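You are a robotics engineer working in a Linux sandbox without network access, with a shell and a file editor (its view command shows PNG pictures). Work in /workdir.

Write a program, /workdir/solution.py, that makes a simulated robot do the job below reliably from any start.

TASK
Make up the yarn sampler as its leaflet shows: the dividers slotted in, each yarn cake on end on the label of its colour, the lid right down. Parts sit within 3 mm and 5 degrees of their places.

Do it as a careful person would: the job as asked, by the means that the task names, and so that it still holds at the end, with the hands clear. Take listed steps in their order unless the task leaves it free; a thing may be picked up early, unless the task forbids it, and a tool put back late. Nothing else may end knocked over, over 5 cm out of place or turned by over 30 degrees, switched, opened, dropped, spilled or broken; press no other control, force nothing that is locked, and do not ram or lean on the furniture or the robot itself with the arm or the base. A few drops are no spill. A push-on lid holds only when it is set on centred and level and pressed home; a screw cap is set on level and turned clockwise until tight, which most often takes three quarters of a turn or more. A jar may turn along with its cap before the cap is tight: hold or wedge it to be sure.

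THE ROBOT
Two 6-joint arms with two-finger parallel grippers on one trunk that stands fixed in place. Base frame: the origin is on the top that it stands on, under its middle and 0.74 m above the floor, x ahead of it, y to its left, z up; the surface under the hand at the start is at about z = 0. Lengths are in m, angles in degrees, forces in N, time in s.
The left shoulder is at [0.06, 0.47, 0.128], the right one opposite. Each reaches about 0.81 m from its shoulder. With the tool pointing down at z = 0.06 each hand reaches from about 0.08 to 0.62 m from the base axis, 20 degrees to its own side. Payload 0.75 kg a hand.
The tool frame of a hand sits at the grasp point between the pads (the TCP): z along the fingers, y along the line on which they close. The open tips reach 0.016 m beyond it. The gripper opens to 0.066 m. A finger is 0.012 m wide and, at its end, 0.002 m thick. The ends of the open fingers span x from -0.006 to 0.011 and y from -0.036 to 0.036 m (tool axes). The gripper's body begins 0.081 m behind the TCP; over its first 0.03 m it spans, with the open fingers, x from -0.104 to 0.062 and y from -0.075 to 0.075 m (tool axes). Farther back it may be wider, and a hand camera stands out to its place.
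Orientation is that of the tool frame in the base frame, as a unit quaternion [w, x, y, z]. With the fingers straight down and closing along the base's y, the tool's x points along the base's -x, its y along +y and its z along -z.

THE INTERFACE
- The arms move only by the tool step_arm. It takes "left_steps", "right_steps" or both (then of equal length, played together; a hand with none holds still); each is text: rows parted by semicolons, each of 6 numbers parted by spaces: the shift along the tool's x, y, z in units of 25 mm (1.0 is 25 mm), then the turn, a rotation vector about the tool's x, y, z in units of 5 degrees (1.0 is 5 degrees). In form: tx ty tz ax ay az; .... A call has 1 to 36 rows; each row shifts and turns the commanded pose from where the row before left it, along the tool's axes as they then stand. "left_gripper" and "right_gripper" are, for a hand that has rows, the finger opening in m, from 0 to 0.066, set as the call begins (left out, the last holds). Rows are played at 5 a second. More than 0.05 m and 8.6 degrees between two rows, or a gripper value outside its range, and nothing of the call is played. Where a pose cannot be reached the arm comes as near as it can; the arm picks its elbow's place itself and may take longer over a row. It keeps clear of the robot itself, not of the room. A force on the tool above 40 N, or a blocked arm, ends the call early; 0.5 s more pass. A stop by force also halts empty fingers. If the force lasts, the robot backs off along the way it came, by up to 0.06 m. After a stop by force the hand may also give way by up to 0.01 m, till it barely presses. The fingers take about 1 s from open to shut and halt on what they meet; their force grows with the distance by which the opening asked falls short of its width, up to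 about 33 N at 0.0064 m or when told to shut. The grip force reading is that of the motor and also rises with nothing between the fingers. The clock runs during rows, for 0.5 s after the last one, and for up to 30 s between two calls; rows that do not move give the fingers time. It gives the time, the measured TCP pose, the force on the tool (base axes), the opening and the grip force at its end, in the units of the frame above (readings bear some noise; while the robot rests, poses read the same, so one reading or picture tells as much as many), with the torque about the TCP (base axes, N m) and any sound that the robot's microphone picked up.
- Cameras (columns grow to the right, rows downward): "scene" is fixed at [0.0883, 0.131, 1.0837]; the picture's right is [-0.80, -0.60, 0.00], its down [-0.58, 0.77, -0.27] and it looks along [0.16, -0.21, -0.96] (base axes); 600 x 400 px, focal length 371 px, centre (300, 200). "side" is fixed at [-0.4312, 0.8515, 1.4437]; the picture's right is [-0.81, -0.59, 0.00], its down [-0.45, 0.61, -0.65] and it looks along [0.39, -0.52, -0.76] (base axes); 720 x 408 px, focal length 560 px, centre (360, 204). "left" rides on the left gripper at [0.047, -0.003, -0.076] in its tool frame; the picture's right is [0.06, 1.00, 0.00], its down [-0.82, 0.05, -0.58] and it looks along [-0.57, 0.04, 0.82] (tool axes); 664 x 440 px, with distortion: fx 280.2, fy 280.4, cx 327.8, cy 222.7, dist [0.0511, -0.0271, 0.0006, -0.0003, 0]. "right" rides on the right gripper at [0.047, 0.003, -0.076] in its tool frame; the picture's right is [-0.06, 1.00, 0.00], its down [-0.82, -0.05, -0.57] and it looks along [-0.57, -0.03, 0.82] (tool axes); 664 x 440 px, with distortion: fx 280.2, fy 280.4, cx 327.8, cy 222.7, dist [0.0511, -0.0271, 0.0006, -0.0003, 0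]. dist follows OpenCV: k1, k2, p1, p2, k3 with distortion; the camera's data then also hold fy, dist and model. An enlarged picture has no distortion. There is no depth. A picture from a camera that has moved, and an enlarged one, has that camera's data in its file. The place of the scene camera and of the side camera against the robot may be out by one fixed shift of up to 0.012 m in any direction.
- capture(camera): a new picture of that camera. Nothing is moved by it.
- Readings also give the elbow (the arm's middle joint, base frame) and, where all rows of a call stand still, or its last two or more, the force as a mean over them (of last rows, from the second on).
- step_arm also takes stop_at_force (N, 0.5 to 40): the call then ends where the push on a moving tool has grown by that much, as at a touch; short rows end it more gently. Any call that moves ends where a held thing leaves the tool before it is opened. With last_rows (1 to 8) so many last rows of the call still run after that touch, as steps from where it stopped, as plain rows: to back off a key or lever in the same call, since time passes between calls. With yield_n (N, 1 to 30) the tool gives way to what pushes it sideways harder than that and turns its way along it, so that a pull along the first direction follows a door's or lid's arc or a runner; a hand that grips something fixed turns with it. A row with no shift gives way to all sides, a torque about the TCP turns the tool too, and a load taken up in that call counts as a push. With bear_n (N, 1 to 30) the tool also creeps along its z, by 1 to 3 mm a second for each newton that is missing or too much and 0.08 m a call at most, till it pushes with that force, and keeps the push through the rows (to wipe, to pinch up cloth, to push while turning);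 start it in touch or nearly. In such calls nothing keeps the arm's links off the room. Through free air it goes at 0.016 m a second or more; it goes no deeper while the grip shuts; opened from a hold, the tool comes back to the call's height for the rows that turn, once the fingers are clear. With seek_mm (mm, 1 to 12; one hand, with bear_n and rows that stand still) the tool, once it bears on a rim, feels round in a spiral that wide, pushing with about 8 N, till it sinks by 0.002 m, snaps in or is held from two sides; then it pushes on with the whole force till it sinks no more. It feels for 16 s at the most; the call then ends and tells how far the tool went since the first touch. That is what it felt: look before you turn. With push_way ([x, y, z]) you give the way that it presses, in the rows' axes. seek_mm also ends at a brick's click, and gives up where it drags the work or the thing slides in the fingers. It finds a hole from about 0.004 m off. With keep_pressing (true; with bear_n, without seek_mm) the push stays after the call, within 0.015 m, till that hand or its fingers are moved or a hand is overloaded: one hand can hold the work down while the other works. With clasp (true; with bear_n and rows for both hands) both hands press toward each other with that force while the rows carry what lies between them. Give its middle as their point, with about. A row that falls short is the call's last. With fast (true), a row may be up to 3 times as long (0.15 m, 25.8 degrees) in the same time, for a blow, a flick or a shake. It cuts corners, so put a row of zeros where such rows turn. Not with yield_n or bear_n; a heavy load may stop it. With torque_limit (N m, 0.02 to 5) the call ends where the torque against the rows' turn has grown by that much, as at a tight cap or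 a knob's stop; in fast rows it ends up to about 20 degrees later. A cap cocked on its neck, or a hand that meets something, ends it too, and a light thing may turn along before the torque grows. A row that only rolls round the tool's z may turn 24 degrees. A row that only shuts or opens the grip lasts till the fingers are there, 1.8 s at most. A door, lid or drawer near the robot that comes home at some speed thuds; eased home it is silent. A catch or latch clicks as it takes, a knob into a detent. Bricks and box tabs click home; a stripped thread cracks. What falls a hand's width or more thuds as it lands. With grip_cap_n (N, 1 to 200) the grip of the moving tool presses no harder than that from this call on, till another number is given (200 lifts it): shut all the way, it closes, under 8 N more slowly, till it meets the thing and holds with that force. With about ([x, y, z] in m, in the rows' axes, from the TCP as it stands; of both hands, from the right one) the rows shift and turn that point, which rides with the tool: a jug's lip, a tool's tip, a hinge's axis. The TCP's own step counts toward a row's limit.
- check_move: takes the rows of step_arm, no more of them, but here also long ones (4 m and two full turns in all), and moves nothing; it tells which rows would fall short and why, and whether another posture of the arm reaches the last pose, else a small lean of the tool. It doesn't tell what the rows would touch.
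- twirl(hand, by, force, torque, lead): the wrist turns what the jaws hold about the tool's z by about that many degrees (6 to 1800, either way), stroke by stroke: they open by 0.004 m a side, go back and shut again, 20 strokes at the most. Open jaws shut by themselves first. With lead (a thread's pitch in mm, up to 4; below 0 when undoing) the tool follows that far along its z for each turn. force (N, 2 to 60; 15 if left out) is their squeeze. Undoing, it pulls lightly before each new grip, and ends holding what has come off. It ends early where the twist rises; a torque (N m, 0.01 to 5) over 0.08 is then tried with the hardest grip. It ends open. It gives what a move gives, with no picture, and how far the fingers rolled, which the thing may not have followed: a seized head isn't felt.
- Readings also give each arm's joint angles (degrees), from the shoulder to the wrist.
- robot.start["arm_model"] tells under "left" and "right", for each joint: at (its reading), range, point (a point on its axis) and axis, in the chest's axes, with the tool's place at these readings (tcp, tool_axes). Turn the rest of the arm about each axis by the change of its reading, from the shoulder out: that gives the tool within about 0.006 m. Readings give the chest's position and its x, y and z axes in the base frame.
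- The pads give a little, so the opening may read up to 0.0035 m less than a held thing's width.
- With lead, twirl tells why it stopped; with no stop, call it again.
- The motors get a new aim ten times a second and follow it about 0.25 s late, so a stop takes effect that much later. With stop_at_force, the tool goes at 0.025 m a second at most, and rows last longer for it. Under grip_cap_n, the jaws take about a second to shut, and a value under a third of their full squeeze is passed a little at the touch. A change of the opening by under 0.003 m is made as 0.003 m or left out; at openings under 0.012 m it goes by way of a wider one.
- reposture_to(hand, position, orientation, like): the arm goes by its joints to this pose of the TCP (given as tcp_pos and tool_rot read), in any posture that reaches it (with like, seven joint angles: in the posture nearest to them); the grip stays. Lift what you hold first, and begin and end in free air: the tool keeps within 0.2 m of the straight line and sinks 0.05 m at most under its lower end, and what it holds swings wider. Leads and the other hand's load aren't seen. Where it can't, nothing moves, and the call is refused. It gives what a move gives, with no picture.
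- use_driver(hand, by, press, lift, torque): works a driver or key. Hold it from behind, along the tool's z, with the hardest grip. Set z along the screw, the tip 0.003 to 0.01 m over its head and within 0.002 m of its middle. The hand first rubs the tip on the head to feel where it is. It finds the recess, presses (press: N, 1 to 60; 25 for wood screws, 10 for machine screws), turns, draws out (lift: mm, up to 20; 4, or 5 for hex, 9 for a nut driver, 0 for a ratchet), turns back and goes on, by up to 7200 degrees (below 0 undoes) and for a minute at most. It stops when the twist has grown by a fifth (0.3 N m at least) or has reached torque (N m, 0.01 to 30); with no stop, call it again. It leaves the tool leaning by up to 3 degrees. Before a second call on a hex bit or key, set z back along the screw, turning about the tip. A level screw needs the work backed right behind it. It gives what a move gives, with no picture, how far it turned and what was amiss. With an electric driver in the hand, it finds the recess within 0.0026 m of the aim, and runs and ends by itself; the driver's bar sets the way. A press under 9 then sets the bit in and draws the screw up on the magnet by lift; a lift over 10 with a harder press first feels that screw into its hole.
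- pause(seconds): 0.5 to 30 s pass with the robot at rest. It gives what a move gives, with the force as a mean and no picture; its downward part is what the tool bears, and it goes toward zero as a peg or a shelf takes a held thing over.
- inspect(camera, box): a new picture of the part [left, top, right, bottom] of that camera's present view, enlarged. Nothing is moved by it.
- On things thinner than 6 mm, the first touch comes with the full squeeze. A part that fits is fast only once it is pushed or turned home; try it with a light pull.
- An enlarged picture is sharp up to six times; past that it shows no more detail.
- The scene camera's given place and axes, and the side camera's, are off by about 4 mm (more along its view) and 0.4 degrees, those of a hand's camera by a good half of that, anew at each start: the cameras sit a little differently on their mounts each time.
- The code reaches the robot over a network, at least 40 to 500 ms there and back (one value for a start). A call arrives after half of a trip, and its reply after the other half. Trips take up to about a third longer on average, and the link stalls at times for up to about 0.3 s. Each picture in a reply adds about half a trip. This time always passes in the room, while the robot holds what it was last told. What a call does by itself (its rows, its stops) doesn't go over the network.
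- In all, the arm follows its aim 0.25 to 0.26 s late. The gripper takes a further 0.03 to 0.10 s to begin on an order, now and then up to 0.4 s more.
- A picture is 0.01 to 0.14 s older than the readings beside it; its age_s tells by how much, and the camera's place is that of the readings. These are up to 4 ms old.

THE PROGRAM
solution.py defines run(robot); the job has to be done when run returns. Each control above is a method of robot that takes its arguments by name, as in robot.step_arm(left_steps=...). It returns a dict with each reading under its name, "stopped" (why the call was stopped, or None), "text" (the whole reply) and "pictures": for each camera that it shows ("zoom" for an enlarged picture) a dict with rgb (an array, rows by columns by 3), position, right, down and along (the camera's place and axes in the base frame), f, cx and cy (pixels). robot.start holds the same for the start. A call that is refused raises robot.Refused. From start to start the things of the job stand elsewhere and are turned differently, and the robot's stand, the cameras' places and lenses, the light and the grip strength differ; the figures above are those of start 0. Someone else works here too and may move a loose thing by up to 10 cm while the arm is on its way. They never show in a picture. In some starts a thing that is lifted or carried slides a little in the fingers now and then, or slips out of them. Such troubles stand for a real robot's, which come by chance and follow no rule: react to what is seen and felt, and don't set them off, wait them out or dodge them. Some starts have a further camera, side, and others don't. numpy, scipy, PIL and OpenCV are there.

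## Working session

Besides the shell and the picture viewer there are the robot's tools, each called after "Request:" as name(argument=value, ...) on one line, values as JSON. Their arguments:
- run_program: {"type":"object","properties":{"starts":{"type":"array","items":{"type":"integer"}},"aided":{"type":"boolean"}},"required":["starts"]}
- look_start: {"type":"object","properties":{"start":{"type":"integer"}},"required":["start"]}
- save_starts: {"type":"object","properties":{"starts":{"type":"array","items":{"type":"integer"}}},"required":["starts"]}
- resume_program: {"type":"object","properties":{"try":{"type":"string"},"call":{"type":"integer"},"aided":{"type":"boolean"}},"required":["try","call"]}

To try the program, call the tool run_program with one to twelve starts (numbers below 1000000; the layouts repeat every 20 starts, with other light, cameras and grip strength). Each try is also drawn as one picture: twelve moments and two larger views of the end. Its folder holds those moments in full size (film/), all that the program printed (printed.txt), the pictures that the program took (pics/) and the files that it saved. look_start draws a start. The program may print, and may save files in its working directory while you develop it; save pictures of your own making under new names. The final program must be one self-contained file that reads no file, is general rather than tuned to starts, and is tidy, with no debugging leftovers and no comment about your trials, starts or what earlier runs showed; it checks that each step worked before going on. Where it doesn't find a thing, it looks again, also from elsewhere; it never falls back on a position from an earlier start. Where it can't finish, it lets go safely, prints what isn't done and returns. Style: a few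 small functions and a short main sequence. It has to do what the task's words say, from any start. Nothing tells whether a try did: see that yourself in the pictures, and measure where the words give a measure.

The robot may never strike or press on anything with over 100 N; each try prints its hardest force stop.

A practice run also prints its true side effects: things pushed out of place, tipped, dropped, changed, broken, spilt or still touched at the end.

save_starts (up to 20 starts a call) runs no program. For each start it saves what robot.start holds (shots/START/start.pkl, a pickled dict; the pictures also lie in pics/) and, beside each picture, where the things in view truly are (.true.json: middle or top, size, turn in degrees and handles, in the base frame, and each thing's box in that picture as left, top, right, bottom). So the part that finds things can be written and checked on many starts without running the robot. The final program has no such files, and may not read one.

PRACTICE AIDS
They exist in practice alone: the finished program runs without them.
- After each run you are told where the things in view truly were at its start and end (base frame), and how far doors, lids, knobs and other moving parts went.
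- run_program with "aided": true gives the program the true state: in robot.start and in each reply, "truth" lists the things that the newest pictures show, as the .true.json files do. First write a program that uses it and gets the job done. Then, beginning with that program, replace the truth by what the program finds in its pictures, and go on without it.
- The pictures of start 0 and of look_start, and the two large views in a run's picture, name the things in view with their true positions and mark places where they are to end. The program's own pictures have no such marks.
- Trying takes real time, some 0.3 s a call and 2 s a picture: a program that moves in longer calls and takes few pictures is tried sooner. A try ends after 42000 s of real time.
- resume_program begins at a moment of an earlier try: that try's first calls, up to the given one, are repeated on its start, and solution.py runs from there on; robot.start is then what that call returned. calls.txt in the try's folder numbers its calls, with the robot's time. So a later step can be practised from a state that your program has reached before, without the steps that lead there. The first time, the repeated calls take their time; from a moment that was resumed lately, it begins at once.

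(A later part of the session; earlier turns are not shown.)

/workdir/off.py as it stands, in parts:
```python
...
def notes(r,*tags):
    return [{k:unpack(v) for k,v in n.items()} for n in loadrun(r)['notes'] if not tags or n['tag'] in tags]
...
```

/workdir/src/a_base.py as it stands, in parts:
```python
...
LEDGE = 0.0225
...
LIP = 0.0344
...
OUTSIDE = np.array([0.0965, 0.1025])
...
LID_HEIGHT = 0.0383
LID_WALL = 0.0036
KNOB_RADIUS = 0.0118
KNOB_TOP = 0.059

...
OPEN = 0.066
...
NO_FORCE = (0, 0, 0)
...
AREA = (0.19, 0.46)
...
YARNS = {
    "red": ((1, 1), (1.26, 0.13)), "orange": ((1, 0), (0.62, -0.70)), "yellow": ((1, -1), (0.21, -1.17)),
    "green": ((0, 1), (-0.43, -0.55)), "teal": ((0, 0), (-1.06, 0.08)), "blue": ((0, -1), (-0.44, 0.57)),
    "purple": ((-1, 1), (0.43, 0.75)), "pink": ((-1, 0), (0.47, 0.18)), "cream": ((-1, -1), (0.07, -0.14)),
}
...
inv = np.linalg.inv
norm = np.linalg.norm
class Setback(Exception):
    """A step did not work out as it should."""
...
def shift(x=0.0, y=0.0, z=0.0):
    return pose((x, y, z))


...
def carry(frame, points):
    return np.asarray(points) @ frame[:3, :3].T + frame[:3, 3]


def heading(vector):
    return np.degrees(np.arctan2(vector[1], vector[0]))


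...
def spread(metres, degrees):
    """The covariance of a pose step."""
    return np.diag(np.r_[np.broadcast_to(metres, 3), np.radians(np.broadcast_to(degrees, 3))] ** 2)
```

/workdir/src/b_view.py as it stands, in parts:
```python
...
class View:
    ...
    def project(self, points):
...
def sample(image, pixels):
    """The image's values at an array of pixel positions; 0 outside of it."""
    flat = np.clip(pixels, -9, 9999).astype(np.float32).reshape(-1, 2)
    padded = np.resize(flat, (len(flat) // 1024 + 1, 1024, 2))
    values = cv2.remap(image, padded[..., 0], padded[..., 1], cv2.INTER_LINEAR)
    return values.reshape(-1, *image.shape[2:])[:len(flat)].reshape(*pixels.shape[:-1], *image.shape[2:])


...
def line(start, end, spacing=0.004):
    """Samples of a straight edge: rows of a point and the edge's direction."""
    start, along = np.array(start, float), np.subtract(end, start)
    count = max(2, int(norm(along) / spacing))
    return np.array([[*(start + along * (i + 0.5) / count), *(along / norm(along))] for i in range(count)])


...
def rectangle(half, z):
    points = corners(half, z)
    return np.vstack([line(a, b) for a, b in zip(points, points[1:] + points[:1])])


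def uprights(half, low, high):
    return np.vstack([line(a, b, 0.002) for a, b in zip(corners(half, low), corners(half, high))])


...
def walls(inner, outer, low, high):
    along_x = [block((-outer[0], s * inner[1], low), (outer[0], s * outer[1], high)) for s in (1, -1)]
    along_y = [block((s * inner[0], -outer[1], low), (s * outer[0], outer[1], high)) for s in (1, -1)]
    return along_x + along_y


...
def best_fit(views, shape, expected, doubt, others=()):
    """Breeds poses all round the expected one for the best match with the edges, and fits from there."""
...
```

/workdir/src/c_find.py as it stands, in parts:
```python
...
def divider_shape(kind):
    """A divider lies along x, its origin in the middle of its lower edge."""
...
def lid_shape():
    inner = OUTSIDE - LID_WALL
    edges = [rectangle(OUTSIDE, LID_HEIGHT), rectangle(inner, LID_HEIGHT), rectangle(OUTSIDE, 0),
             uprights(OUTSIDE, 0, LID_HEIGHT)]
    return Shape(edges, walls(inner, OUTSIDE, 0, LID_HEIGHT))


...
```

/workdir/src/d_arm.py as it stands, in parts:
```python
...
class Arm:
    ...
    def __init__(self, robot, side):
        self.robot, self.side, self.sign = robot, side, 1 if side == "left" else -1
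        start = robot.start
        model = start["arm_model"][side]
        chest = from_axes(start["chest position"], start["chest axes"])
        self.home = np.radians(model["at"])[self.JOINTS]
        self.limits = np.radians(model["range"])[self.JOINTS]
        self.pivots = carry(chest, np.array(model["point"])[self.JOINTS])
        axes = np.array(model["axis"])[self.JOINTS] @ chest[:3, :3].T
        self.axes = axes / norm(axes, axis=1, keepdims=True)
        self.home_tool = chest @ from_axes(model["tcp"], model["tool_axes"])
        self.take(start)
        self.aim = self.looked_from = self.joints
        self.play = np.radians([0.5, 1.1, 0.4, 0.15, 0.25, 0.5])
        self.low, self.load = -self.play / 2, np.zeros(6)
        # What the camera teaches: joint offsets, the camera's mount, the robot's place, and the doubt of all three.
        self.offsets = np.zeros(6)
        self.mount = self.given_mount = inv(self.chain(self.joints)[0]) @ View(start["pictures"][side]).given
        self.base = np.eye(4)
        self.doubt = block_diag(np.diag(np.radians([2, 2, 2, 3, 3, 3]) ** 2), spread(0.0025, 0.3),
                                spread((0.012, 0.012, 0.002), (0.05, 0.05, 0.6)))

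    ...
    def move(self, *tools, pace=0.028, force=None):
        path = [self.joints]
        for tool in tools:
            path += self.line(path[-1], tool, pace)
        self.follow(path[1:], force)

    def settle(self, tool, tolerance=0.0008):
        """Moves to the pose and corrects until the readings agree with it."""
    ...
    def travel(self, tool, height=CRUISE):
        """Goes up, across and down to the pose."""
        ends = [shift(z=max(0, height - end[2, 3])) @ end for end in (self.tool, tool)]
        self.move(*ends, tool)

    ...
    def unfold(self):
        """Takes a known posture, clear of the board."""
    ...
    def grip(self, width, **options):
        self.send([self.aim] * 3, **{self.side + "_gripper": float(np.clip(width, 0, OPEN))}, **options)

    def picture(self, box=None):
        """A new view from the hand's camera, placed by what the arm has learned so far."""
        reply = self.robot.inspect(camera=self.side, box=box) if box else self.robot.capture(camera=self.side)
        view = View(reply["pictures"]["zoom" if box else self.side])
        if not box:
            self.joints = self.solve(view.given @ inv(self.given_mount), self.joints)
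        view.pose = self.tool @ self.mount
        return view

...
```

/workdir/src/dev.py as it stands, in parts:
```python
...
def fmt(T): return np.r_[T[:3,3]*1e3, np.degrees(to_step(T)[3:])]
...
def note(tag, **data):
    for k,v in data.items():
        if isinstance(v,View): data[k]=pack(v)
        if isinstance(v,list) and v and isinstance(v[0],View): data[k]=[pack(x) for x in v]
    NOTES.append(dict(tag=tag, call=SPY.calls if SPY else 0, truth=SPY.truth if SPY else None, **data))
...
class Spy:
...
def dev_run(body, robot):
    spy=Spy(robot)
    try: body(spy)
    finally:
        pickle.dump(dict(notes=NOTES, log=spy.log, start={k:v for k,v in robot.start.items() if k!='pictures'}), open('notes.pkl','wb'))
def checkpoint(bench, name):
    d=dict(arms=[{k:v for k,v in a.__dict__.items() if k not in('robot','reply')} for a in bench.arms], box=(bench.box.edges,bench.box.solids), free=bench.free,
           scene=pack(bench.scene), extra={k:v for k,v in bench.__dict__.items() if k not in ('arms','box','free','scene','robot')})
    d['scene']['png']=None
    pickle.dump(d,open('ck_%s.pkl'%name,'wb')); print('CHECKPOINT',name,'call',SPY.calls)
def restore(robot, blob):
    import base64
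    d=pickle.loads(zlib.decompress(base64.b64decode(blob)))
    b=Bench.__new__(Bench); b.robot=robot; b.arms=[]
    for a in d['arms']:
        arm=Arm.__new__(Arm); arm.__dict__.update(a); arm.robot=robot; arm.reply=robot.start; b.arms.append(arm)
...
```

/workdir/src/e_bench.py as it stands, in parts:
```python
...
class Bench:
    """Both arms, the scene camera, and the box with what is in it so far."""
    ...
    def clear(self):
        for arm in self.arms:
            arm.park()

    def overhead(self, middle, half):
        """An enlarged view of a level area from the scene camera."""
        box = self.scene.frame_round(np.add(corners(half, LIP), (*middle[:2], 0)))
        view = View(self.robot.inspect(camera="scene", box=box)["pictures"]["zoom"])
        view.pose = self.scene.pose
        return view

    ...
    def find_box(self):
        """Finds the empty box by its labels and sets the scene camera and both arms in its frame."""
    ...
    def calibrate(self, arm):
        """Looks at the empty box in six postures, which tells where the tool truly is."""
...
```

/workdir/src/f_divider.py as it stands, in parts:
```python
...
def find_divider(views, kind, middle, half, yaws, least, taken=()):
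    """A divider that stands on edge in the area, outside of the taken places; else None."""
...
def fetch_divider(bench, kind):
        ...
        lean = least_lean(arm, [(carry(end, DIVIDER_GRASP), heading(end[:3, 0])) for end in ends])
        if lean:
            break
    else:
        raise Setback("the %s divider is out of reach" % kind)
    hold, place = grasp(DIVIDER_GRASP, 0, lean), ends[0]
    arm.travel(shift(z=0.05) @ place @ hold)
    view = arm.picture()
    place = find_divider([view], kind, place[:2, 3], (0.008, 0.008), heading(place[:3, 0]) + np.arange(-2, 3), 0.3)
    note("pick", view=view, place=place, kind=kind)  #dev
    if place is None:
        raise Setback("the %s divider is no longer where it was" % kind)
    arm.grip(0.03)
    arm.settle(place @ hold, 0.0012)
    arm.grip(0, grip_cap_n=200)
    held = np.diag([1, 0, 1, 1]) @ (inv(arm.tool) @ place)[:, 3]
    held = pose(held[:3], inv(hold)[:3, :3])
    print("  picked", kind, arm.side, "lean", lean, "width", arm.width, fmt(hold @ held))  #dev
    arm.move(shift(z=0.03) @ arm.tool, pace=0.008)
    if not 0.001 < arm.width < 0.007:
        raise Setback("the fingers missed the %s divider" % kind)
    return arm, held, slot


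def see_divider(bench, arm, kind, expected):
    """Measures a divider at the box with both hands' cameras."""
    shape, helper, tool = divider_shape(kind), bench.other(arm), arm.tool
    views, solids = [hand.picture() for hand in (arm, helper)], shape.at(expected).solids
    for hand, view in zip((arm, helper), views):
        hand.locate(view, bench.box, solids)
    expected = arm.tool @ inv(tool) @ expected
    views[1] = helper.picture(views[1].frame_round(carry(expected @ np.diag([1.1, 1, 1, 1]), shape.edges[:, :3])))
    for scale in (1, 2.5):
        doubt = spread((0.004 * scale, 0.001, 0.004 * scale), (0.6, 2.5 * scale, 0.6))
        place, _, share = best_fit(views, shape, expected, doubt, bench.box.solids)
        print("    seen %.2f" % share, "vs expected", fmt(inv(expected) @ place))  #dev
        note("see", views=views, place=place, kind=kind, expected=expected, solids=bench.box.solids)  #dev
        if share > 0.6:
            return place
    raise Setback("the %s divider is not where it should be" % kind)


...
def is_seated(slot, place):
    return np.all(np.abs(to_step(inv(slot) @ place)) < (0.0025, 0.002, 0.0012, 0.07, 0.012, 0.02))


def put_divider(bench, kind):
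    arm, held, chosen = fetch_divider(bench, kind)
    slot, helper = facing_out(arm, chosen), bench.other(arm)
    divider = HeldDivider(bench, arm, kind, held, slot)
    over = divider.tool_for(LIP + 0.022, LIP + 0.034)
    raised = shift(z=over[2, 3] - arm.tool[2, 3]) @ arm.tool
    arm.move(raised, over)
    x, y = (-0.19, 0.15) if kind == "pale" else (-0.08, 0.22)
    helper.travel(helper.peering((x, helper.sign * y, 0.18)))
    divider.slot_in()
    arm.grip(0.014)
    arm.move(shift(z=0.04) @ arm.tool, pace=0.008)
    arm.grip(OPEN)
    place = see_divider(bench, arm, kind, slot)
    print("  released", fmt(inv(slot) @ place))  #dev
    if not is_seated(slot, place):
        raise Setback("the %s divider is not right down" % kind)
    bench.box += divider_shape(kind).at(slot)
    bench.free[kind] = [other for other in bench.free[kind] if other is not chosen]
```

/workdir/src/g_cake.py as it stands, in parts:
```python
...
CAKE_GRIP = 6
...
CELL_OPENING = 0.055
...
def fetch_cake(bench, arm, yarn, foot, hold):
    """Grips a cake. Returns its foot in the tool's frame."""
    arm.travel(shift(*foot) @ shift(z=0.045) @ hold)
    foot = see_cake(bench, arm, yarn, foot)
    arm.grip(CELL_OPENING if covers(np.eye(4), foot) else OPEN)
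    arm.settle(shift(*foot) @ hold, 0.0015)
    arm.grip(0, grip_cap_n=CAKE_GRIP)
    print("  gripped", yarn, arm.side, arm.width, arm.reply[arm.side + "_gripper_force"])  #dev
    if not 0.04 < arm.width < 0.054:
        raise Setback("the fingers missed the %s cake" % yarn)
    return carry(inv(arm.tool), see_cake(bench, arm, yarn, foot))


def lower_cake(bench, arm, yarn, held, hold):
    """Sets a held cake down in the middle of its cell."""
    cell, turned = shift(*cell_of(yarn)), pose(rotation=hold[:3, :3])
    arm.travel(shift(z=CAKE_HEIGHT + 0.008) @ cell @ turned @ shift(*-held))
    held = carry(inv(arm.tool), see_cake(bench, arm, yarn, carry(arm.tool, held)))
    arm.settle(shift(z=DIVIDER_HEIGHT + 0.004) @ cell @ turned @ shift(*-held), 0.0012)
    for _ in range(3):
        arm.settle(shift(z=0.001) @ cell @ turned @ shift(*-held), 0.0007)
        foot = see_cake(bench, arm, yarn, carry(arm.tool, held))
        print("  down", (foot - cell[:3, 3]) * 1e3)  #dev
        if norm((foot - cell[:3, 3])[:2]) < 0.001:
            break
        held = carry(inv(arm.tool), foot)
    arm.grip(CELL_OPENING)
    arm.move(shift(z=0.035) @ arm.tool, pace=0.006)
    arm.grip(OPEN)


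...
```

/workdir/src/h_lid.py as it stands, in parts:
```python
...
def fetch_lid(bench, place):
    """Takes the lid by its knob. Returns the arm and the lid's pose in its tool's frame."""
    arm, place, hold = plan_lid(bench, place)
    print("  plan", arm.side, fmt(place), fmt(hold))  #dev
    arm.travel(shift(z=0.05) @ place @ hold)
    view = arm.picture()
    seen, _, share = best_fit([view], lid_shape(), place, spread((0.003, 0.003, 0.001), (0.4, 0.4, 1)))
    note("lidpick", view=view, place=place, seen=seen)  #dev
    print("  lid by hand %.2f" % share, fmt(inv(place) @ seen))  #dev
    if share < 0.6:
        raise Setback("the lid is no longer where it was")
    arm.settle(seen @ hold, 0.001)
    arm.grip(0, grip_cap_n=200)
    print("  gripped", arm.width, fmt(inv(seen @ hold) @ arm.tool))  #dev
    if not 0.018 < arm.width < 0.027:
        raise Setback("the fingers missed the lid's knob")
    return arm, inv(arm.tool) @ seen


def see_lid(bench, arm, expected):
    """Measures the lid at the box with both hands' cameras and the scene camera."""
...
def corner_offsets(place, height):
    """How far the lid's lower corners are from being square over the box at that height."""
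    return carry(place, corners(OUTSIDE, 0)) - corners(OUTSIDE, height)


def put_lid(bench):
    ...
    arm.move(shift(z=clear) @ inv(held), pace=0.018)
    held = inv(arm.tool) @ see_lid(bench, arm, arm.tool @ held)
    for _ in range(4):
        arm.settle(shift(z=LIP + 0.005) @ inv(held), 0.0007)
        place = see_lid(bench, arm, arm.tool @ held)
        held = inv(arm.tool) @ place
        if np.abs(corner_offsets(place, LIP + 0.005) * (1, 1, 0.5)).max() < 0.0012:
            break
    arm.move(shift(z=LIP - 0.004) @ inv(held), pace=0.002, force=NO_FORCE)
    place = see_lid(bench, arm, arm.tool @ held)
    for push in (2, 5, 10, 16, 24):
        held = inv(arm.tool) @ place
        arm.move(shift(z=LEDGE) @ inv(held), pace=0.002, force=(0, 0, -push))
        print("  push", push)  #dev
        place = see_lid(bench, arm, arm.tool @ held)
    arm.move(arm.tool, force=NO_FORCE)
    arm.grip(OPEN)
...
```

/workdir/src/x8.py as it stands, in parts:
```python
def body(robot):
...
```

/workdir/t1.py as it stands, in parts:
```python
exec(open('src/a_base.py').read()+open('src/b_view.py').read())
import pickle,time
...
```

View /workdir/v/a.png

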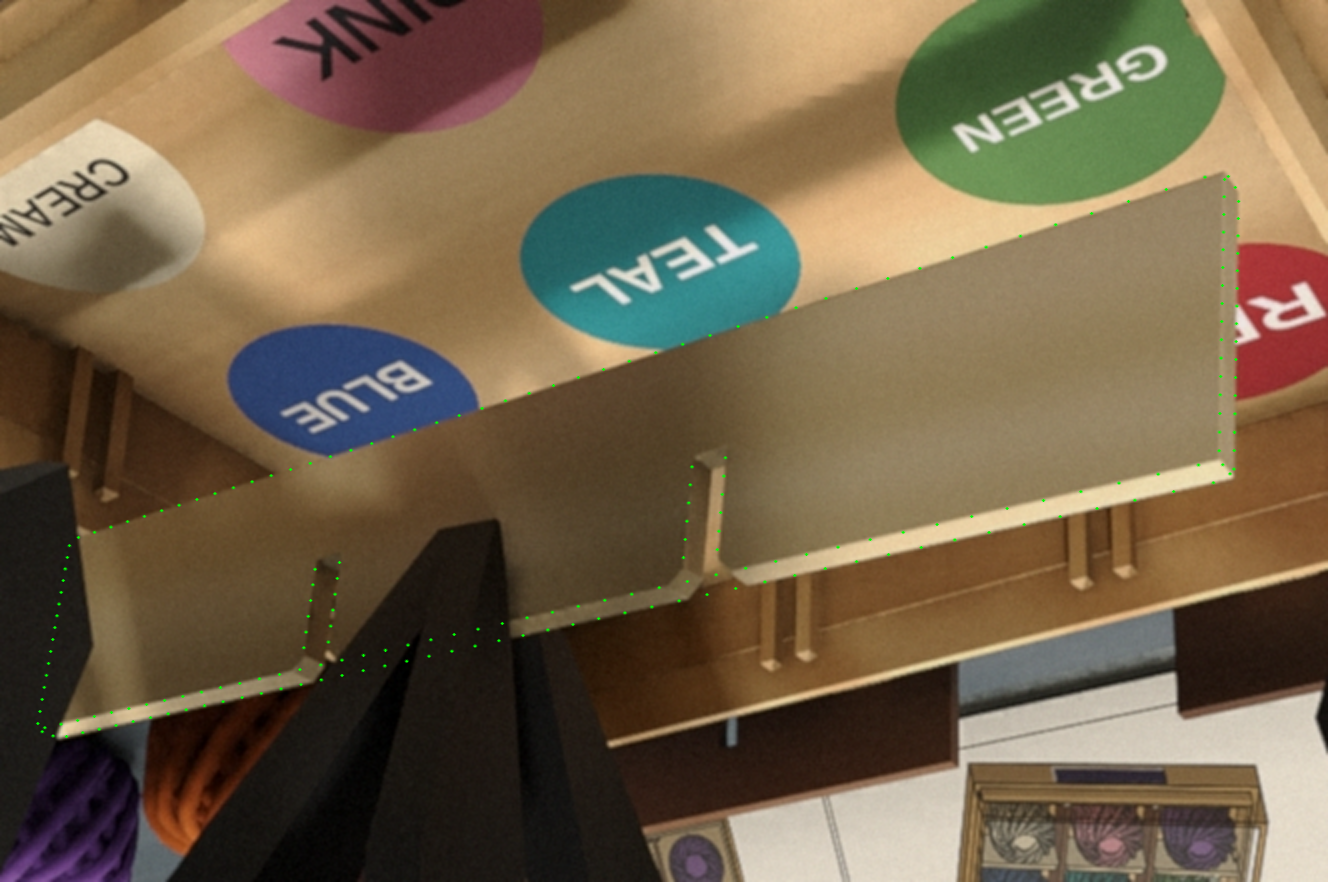

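```bash
cd /workdir; for d in 016_start1 016_start2 016_start3 016_start19 017_start5 018_start5 019_start6 019_start7; do echo $d $(ls runs/$d/pics | grep -c png) $(ls -l --time-style=+%H:%M:%S runs/$d/pics/*.png | awk '{print $6}' | sort | sed -n '1p;$p') $(ls -l --time-style=+%H:%M:%S runs/$d/solution.py runs/$d/film.png | awk '{print $6}') ; done; awk '{print $4}' runs/019_start6/calls.txt | sort | uniq -c; du -sh runs; df -h . | tail -1; nproc
```

```text
016_start1 121 00:00:00 00:00:00 00:00:00 07:56:35
016_start2 112 00:00:00 00:00:00 00:00:00 07:56:35
016_start3 118 00:00:00 00:00:00 00:00:00 07:56:35
016_start19 112 00:00:00 00:00:00 00:00:00 07:56:35
017_start5 248 00:00:00 00:00:00 00:00:00 08:12:42
018_start5 113 00:00:00 00:00:00 00:00:00 09:10:42
019_start6 251 00:00:00 00:00:00 00:00:00 09:34:28
019_start7 43 00:00:00 00:00:00 00:00:00 09:34:30
    131 capture
    116 inspect
      2 reposture_to
    352 step_arm
1.6G	runs
/dev/vda        252G  3.1G   79G   4% /
2
```

```bash
cd /workdir && cat > t24.py <<'E'
exec(open('off.py').read())
# where do the box's lower outer edge and the lid's lower edge lie?
N=notes('019_start6','lid')
def prof(v,pts,dirn):
    off=np.arange(-5,5.01,0.25)*1e-3
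    P=pts[:,None]+off[:,None]*np.array(dirn)
    c=sample(v.image,v.project(P)).mean(0)
    g=norm(np.gradient(c,axis=0),axis=1)
    k=[i for i in range(1,len(g)-1) if g[i]>g[i-1] and g[i]>=g[i+1] and g[i]>0.25*g.max()]
    return [(round(off[i]*1e3,2),round(float(g[i]),1)) for i in k]
for n in N[:5]:
    v=n['views'][1]
    for x0,x1 in((-0.07,-0.03),(0.03,0.07)):
        pts=line((x0,-OUTSIDE[1],0),(x1,-OUTSIDE[1],0),0.001)[:,:3]
        print('box foot',prof(v,pts,(0,0,1)),'ledge',prof(v,pts+(0,0,LEDGE),(0,0,1)),'lid foot',prof(v,carry(n['place'],pts),(0,0,1)),'lid top',prof(v,carry(n['place'],pts+(0,0,LID_HEIGHT)),(0,0,1)))
E
python t24.py
```

```text
box foot [] ledge [(np.float64(0.25), 17.3), (np.float64(1.75), 5.8)] lid foot [(np.float64(0.75), 2.3), (np.float64(2.0), 8.1)] lid top [(np.float64(0.0), 49.5), (np.float64(2.25), 25.5)]
box foot [(np.float64(-3.25), 1.3), (np.float64(2.0), 2.5)] ledge [(np.float64(0.5), 20.2), (np.float64(3.0), 6.9)] lid foot [(np.float64(-3.5), 4.2), (np.float64(-1.75), 2.2), (np.float64(0.0), 5.0), (np.float64(1.5), 4.1), (np.float64(2.75), 1.8)] lid top [(np.float64(0.5), 12.6), (np.float64(2.75), 5.7)]
box foot [(np.float64(2.0), 3.4)] ledge [(np.float64(0.25), 22.2), (np.float64(2.0), 13.9)] lid foot [(np.float64(-4.25), 9.5), (np.float64(0.5), 14.6), (np.float64(1.5), 16.9)] lid top [(np.float64(-0.25), 48.4), (np.float64(2.25), 24.5)]
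box foot [(np.float64(-3.0), 0.9), (np.float64(2.25), 2.7)] ledge [(np.float64(0.5), 15.6), (np.float64(3.0), 6.2)] lid foot [(np.float64(-4.5), 6.5), (np.float64(2.0), 2.7)] lid top [(np.float64(-0.25), 42.7), (np.float64(2.5), 23.0)]
box foot [(np.float64(2.0), 3.2)] ledge [(np.float64(0.25), 22.3), (np.float64(1.75), 14.0)] lid foot [(np.float64(-3.5), 8.2), (np.float64(1.0), 11.6), (np.float64(1.75), 13.7)] lid top [(np.float64(0.0), 45.9), (np.float64(2.5), 25.8)]
box foot [(np.float64(2.25), 2.5)] ledge [(np.float64(0.5), 15.6), (np.float64(2.75), 6.1)] lid foot [(np.float64(-3.5), 5.5), (np.float64(1.0), 3.5)] lid top [(np.float64(0.0), 41.2), (np.float64(2.5), 22.9)]
box foot [(np.float64(2.25), 3.7), (np.float64(3.5), 1.7)] ledge [(np.float64(0.5), 19.0), (np.float64(2.0), 13.4)] lid foot [(np.float64(1.75), 9.4)] lid top [(np.float64(-0.25), 44.2), (np.float64(2.5), 21.4)]
box foot [(np.float64(-4.0), 0.9), (np.float64(-2.0), 1.1), (np.float64(2.5), 2.5)] ledge [(np.float64(0.75), 13.3), (np.float64(3.0), 7.2)] lid foot [(np.float64(1.75), 12.1)] lid top [(np.float64(0.0), 40.0), (np.float64(2.75), 22.8)]
box foot [(np.float64(2.5), 2.9)] ledge [(np.float64(0.75), 9.4), (np.float64(1.75), 11.2)] lid foot [(np.float64(0.75), 9.5), (np.float64(1.75), 10.8)] lid top [(np.float64(0.0), 41.3), (np.float64(3.0), 22.9)]
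box foot [(np.float64(-4.0), 0.6), (np.float64(-2.5), 0.7), (np.float64(-0.25), 1.0), (np.float64(2.5), 2.3)] ledge [(np.float64(0.75), 7.4), (np.float64(2.0), 6.9)] lid foot [(np.float64(0.5), 7.3), (np.float64(1.75), 7.0)] lid top [(np.float64(0.0), 35.9), (np.float64(3.0), 19.7)]
```

```bash
cd /workdir && python - <<'E'
def sub(f,*pairs):
    s=open(f).read()
    for a,b in pairs:
        assert a in s,(f,a)
        s=s.replace(a,b)
    open(f,'w').write(s)
sub('src/a_base.py',("LID_WALL = 0.0036\n","LID_WALL = 0.0036\nLID_BEVEL = 0.0017\n"))
sub('src/c_find.py',("rectangle(OUTSIDE, 0),\n             uprights(OUTSIDE, 0, LID_HEIGHT)]","rectangle(OUTSIDE, LID_BEVEL),\n             uprights(OUTSIDE, LID_BEVEL, LID_HEIGHT)]"),
    ("walls(inner, OUTSIDE, 0, LID_HEIGHT))","walls(inner, OUTSIDE, LID_BEVEL, LID_HEIGHT))"))
sub('src/d_arm.py',
 ("        self.low, self.load = -self.play / 2, np.zeros(6)\n","        self.low, self.load = -self.play / 2, np.zeros(6)\n        self.taken_from = None\n"),
 ('''    def picture(self, box=None):''','''    def seize(self, what, least, most, force=200):
        """Shuts the fingers on a thing whose width lies between least and most."""
        self.grip(0, grip_cap_n=force)
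        print("  gripped", what, self.side, self.width, self.reply[self.side + "_gripper_force"])  #dev
        if not least < self.width < most:
            raise Setback("the fingers missed " + what)
        self.taken_from = self.tool

    def let_go(self, opening):
        """Opens the fingers a little, draws them straight up and opens them fully."""
        self.taken_from = None
        self.grip(opening)
        self.move(shift(z=0.04) @ self.tool, pace=0.007)
        self.grip(OPEN)

    def picture(self, box=None):'''))
sub('src/f_divider.py',
 ('''    place = find_divider([view], kind, place[:2, 3], (0.008, 0.008), heading(place[:3, 0]) + np.arange(-2, 3), 0.3)
    note("pick", view=view, place=place, kind=kind)  #dev
    if place is None:
''','''    before = place  #dev
    place, _, share = best_fit([view], divider_shape(kind), place, spread((0.0005, 0.003, 0.0007), (0.3, 0.2, 0.6)))
    note("pick", view=view, place=place, kind=kind)  #dev
    print("  by hand %.2f" % share, fmt(inv(before) @ place))  #dev
    if share < 0.3:
'''),
 ('''    arm.grip(0, grip_cap_n=200)
    held =''','''    arm.seize("the %s divider" % kind, 0.001, 0.007)
    held ='''),
 ('''    if not 0.001 < arm.width < 0.007:
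        raise Setback("the fingers missed the %s divider" % kind)
''',''),
 ('''        doubt = spread((0.004 * scale, 0.001, 0.004 * scale), (0.6, 2.5 * scale, 0.6))
''','''        along = 0.0008 if expected[2, 3] < LEDGE else 0.004 * scale
        doubt = spread((along, 0.001, 0.004 * scale), (0.6, 2.5 * scale, 0.6))
'''),
 ('''    arm.grip(0.014)
    arm.move(shift(z=0.04) @ arm.tool, pace=0.008)
    arm.grip(OPEN)
''','''    arm.let_go(0.014)
'''),
 ("(0.0025, 0.002, 0.0012, 0.07, 0.012, 0.02)","(0.01, 0.002, 0.0015, 0.07, 0.012, 0.02)"))
sub('src/g_cake.py',
 ('''    arm.grip(0, grip_cap_n=CAKE_GRIP)
    print("  gripped", yarn, arm.side, arm.width, arm.reply[arm.side + "_gripper_force"])  #dev
    if not 0.04 < arm.width < 0.054:
        raise Setback("the fingers missed the %s cake" % yarn)
''','''    arm.seize("the %s cake" % yarn, 0.04, 0.054, CAKE_GRIP)
'''),
 ('''    arm.grip(CELL_OPENING)
    arm.move(shift(z=0.035) @ arm.tool, pace=0.006)
    arm.grip(OPEN)
''','''    arm.let_go(CELL_OPENING)
'''))
sub('src/h_lid.py',
 ('''    arm.grip(0, grip_cap_n=200)
    print("  gripped", arm.width, fmt(inv(seen @ hold) @ arm.tool))  #dev
    if not 0.018 < arm.width < 0.027:
        raise Setback("the fingers missed the lid's knob")
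''','''    arm.seize("the lid's knob", 0.018, 0.027)
'''))
s=open('src/h_lid.py').read()
a=s.index("    arm.move(shift(z=LIP - 0.004)")
s=s[:a]+'''    for push in (2, 8, 20):
        arm.move(shift(z=LEDGE) @ inv(held), pace=0.002, force=(0, 0, -push))
        print("  push", push)  #dev
        place = see_lid(bench, arm, arm.tool @ held)
        held = inv(arm.tool) @ place
    arm.move(arm.tool, force=NO_FORCE)
    arm.let_go(OPEN)
    if np.abs(corner_offsets(see_lid(bench, arm, place), LEDGE)).max() > 0.002:
        raise Setback("the lid is not right down")


'''
open('src/h_lid.py','w').write(s)
E
cat > src/i_main.py <<'E'
# ---------------------------------------------------------------- the job

def set_up(bench):
    for arm in bench.arms:
        arm.unfold()
    bench.find_box()
    for arm in bench.arms:
        bench.calibrate(arm)


def back_off(bench):
    """Sets down what a hand still holds where it was taken from, and clears the bench."""
    for arm in bench.arms:
        if arm.taken_from is not None and arm.width > 0.001:
            arm.travel(shift(z=0.015) @ arm.taken_from)
            arm.settle(shift(z=0.015) @ arm.taken_from)
            arm.move(arm.taken_from, pace=0.003, force=NO_FORCE)
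        if arm.width < OPEN - 0.003:
            arm.let_go(arm.width + 0.006)
    bench.clear()


def attempt(bench, step):
    """Tries a step up to four times. Tells whether it worked."""
    for _ in range(4):
        try:
            step(bench)
            return True
        except Setback as setback:
            print("Setback:", setback)
            note("setback", views=[arm.picture() for arm in bench.arms] + [bench.overhead((0, 0), AREA)])  #dev
            back_off(bench)
    return False


def main(robot):
    bench = Bench(robot)
    steps = [("finding the box", set_up)]
    steps += [("a %s divider" % kind, functools.partial(put_divider, kind=kind)) for kind in ["pale"] * 2 + ["dark"] * 2]
    steps += [("the %s cake" % yarn, functools.partial(put_cake, yarn=yarn)) for yarn in YARNS]
    steps += [("the lid", put_lid)]
    for index, (name, step) in enumerate(steps):
        print("==", name, robot.calls)  #dev
        checkpoint(bench, str(index)) if index else None  #dev
        if not attempt(bench, step):
            print("Not done:", ", ".join(name for name, _ in steps[index:]))
            return
    bench.clear()
    print("The sampler is made up.")


E
cat > src/x10.py <<'E'
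def run(robot): dev_run(main,robot)
E
sed -i 's/\[a-h\]_/[a-i]_/' mk.sh off.py
python - <<'E'
s=open('/workdir/src/dev.py').read()
s=s.replace('''    spy=Spy(robot)
    try: body(spy)
    finally:
''','''    spy=Spy(robot)
    import io,contextlib,traceback
    out=io.StringIO()
    try:
        with contextlib.redirect_stdout(out): body(spy)
    except Exception:
        out.write(traceback.format_exc()+'!! CRASH\\n'); print(traceback.format_exc()[-500:])
    finally:
        open('log.txt','w').write(out.getvalue())
        print('\\n'.join([l[:110] for l in out.getvalue().split('\\n') if l.startswith(('Setback','Not done','The sampler','   !!'))][-12:]))
''')
open('/workdir/src/dev.py','w').write(s)
E
./mk.sh x10
```

```text
(no output)
```

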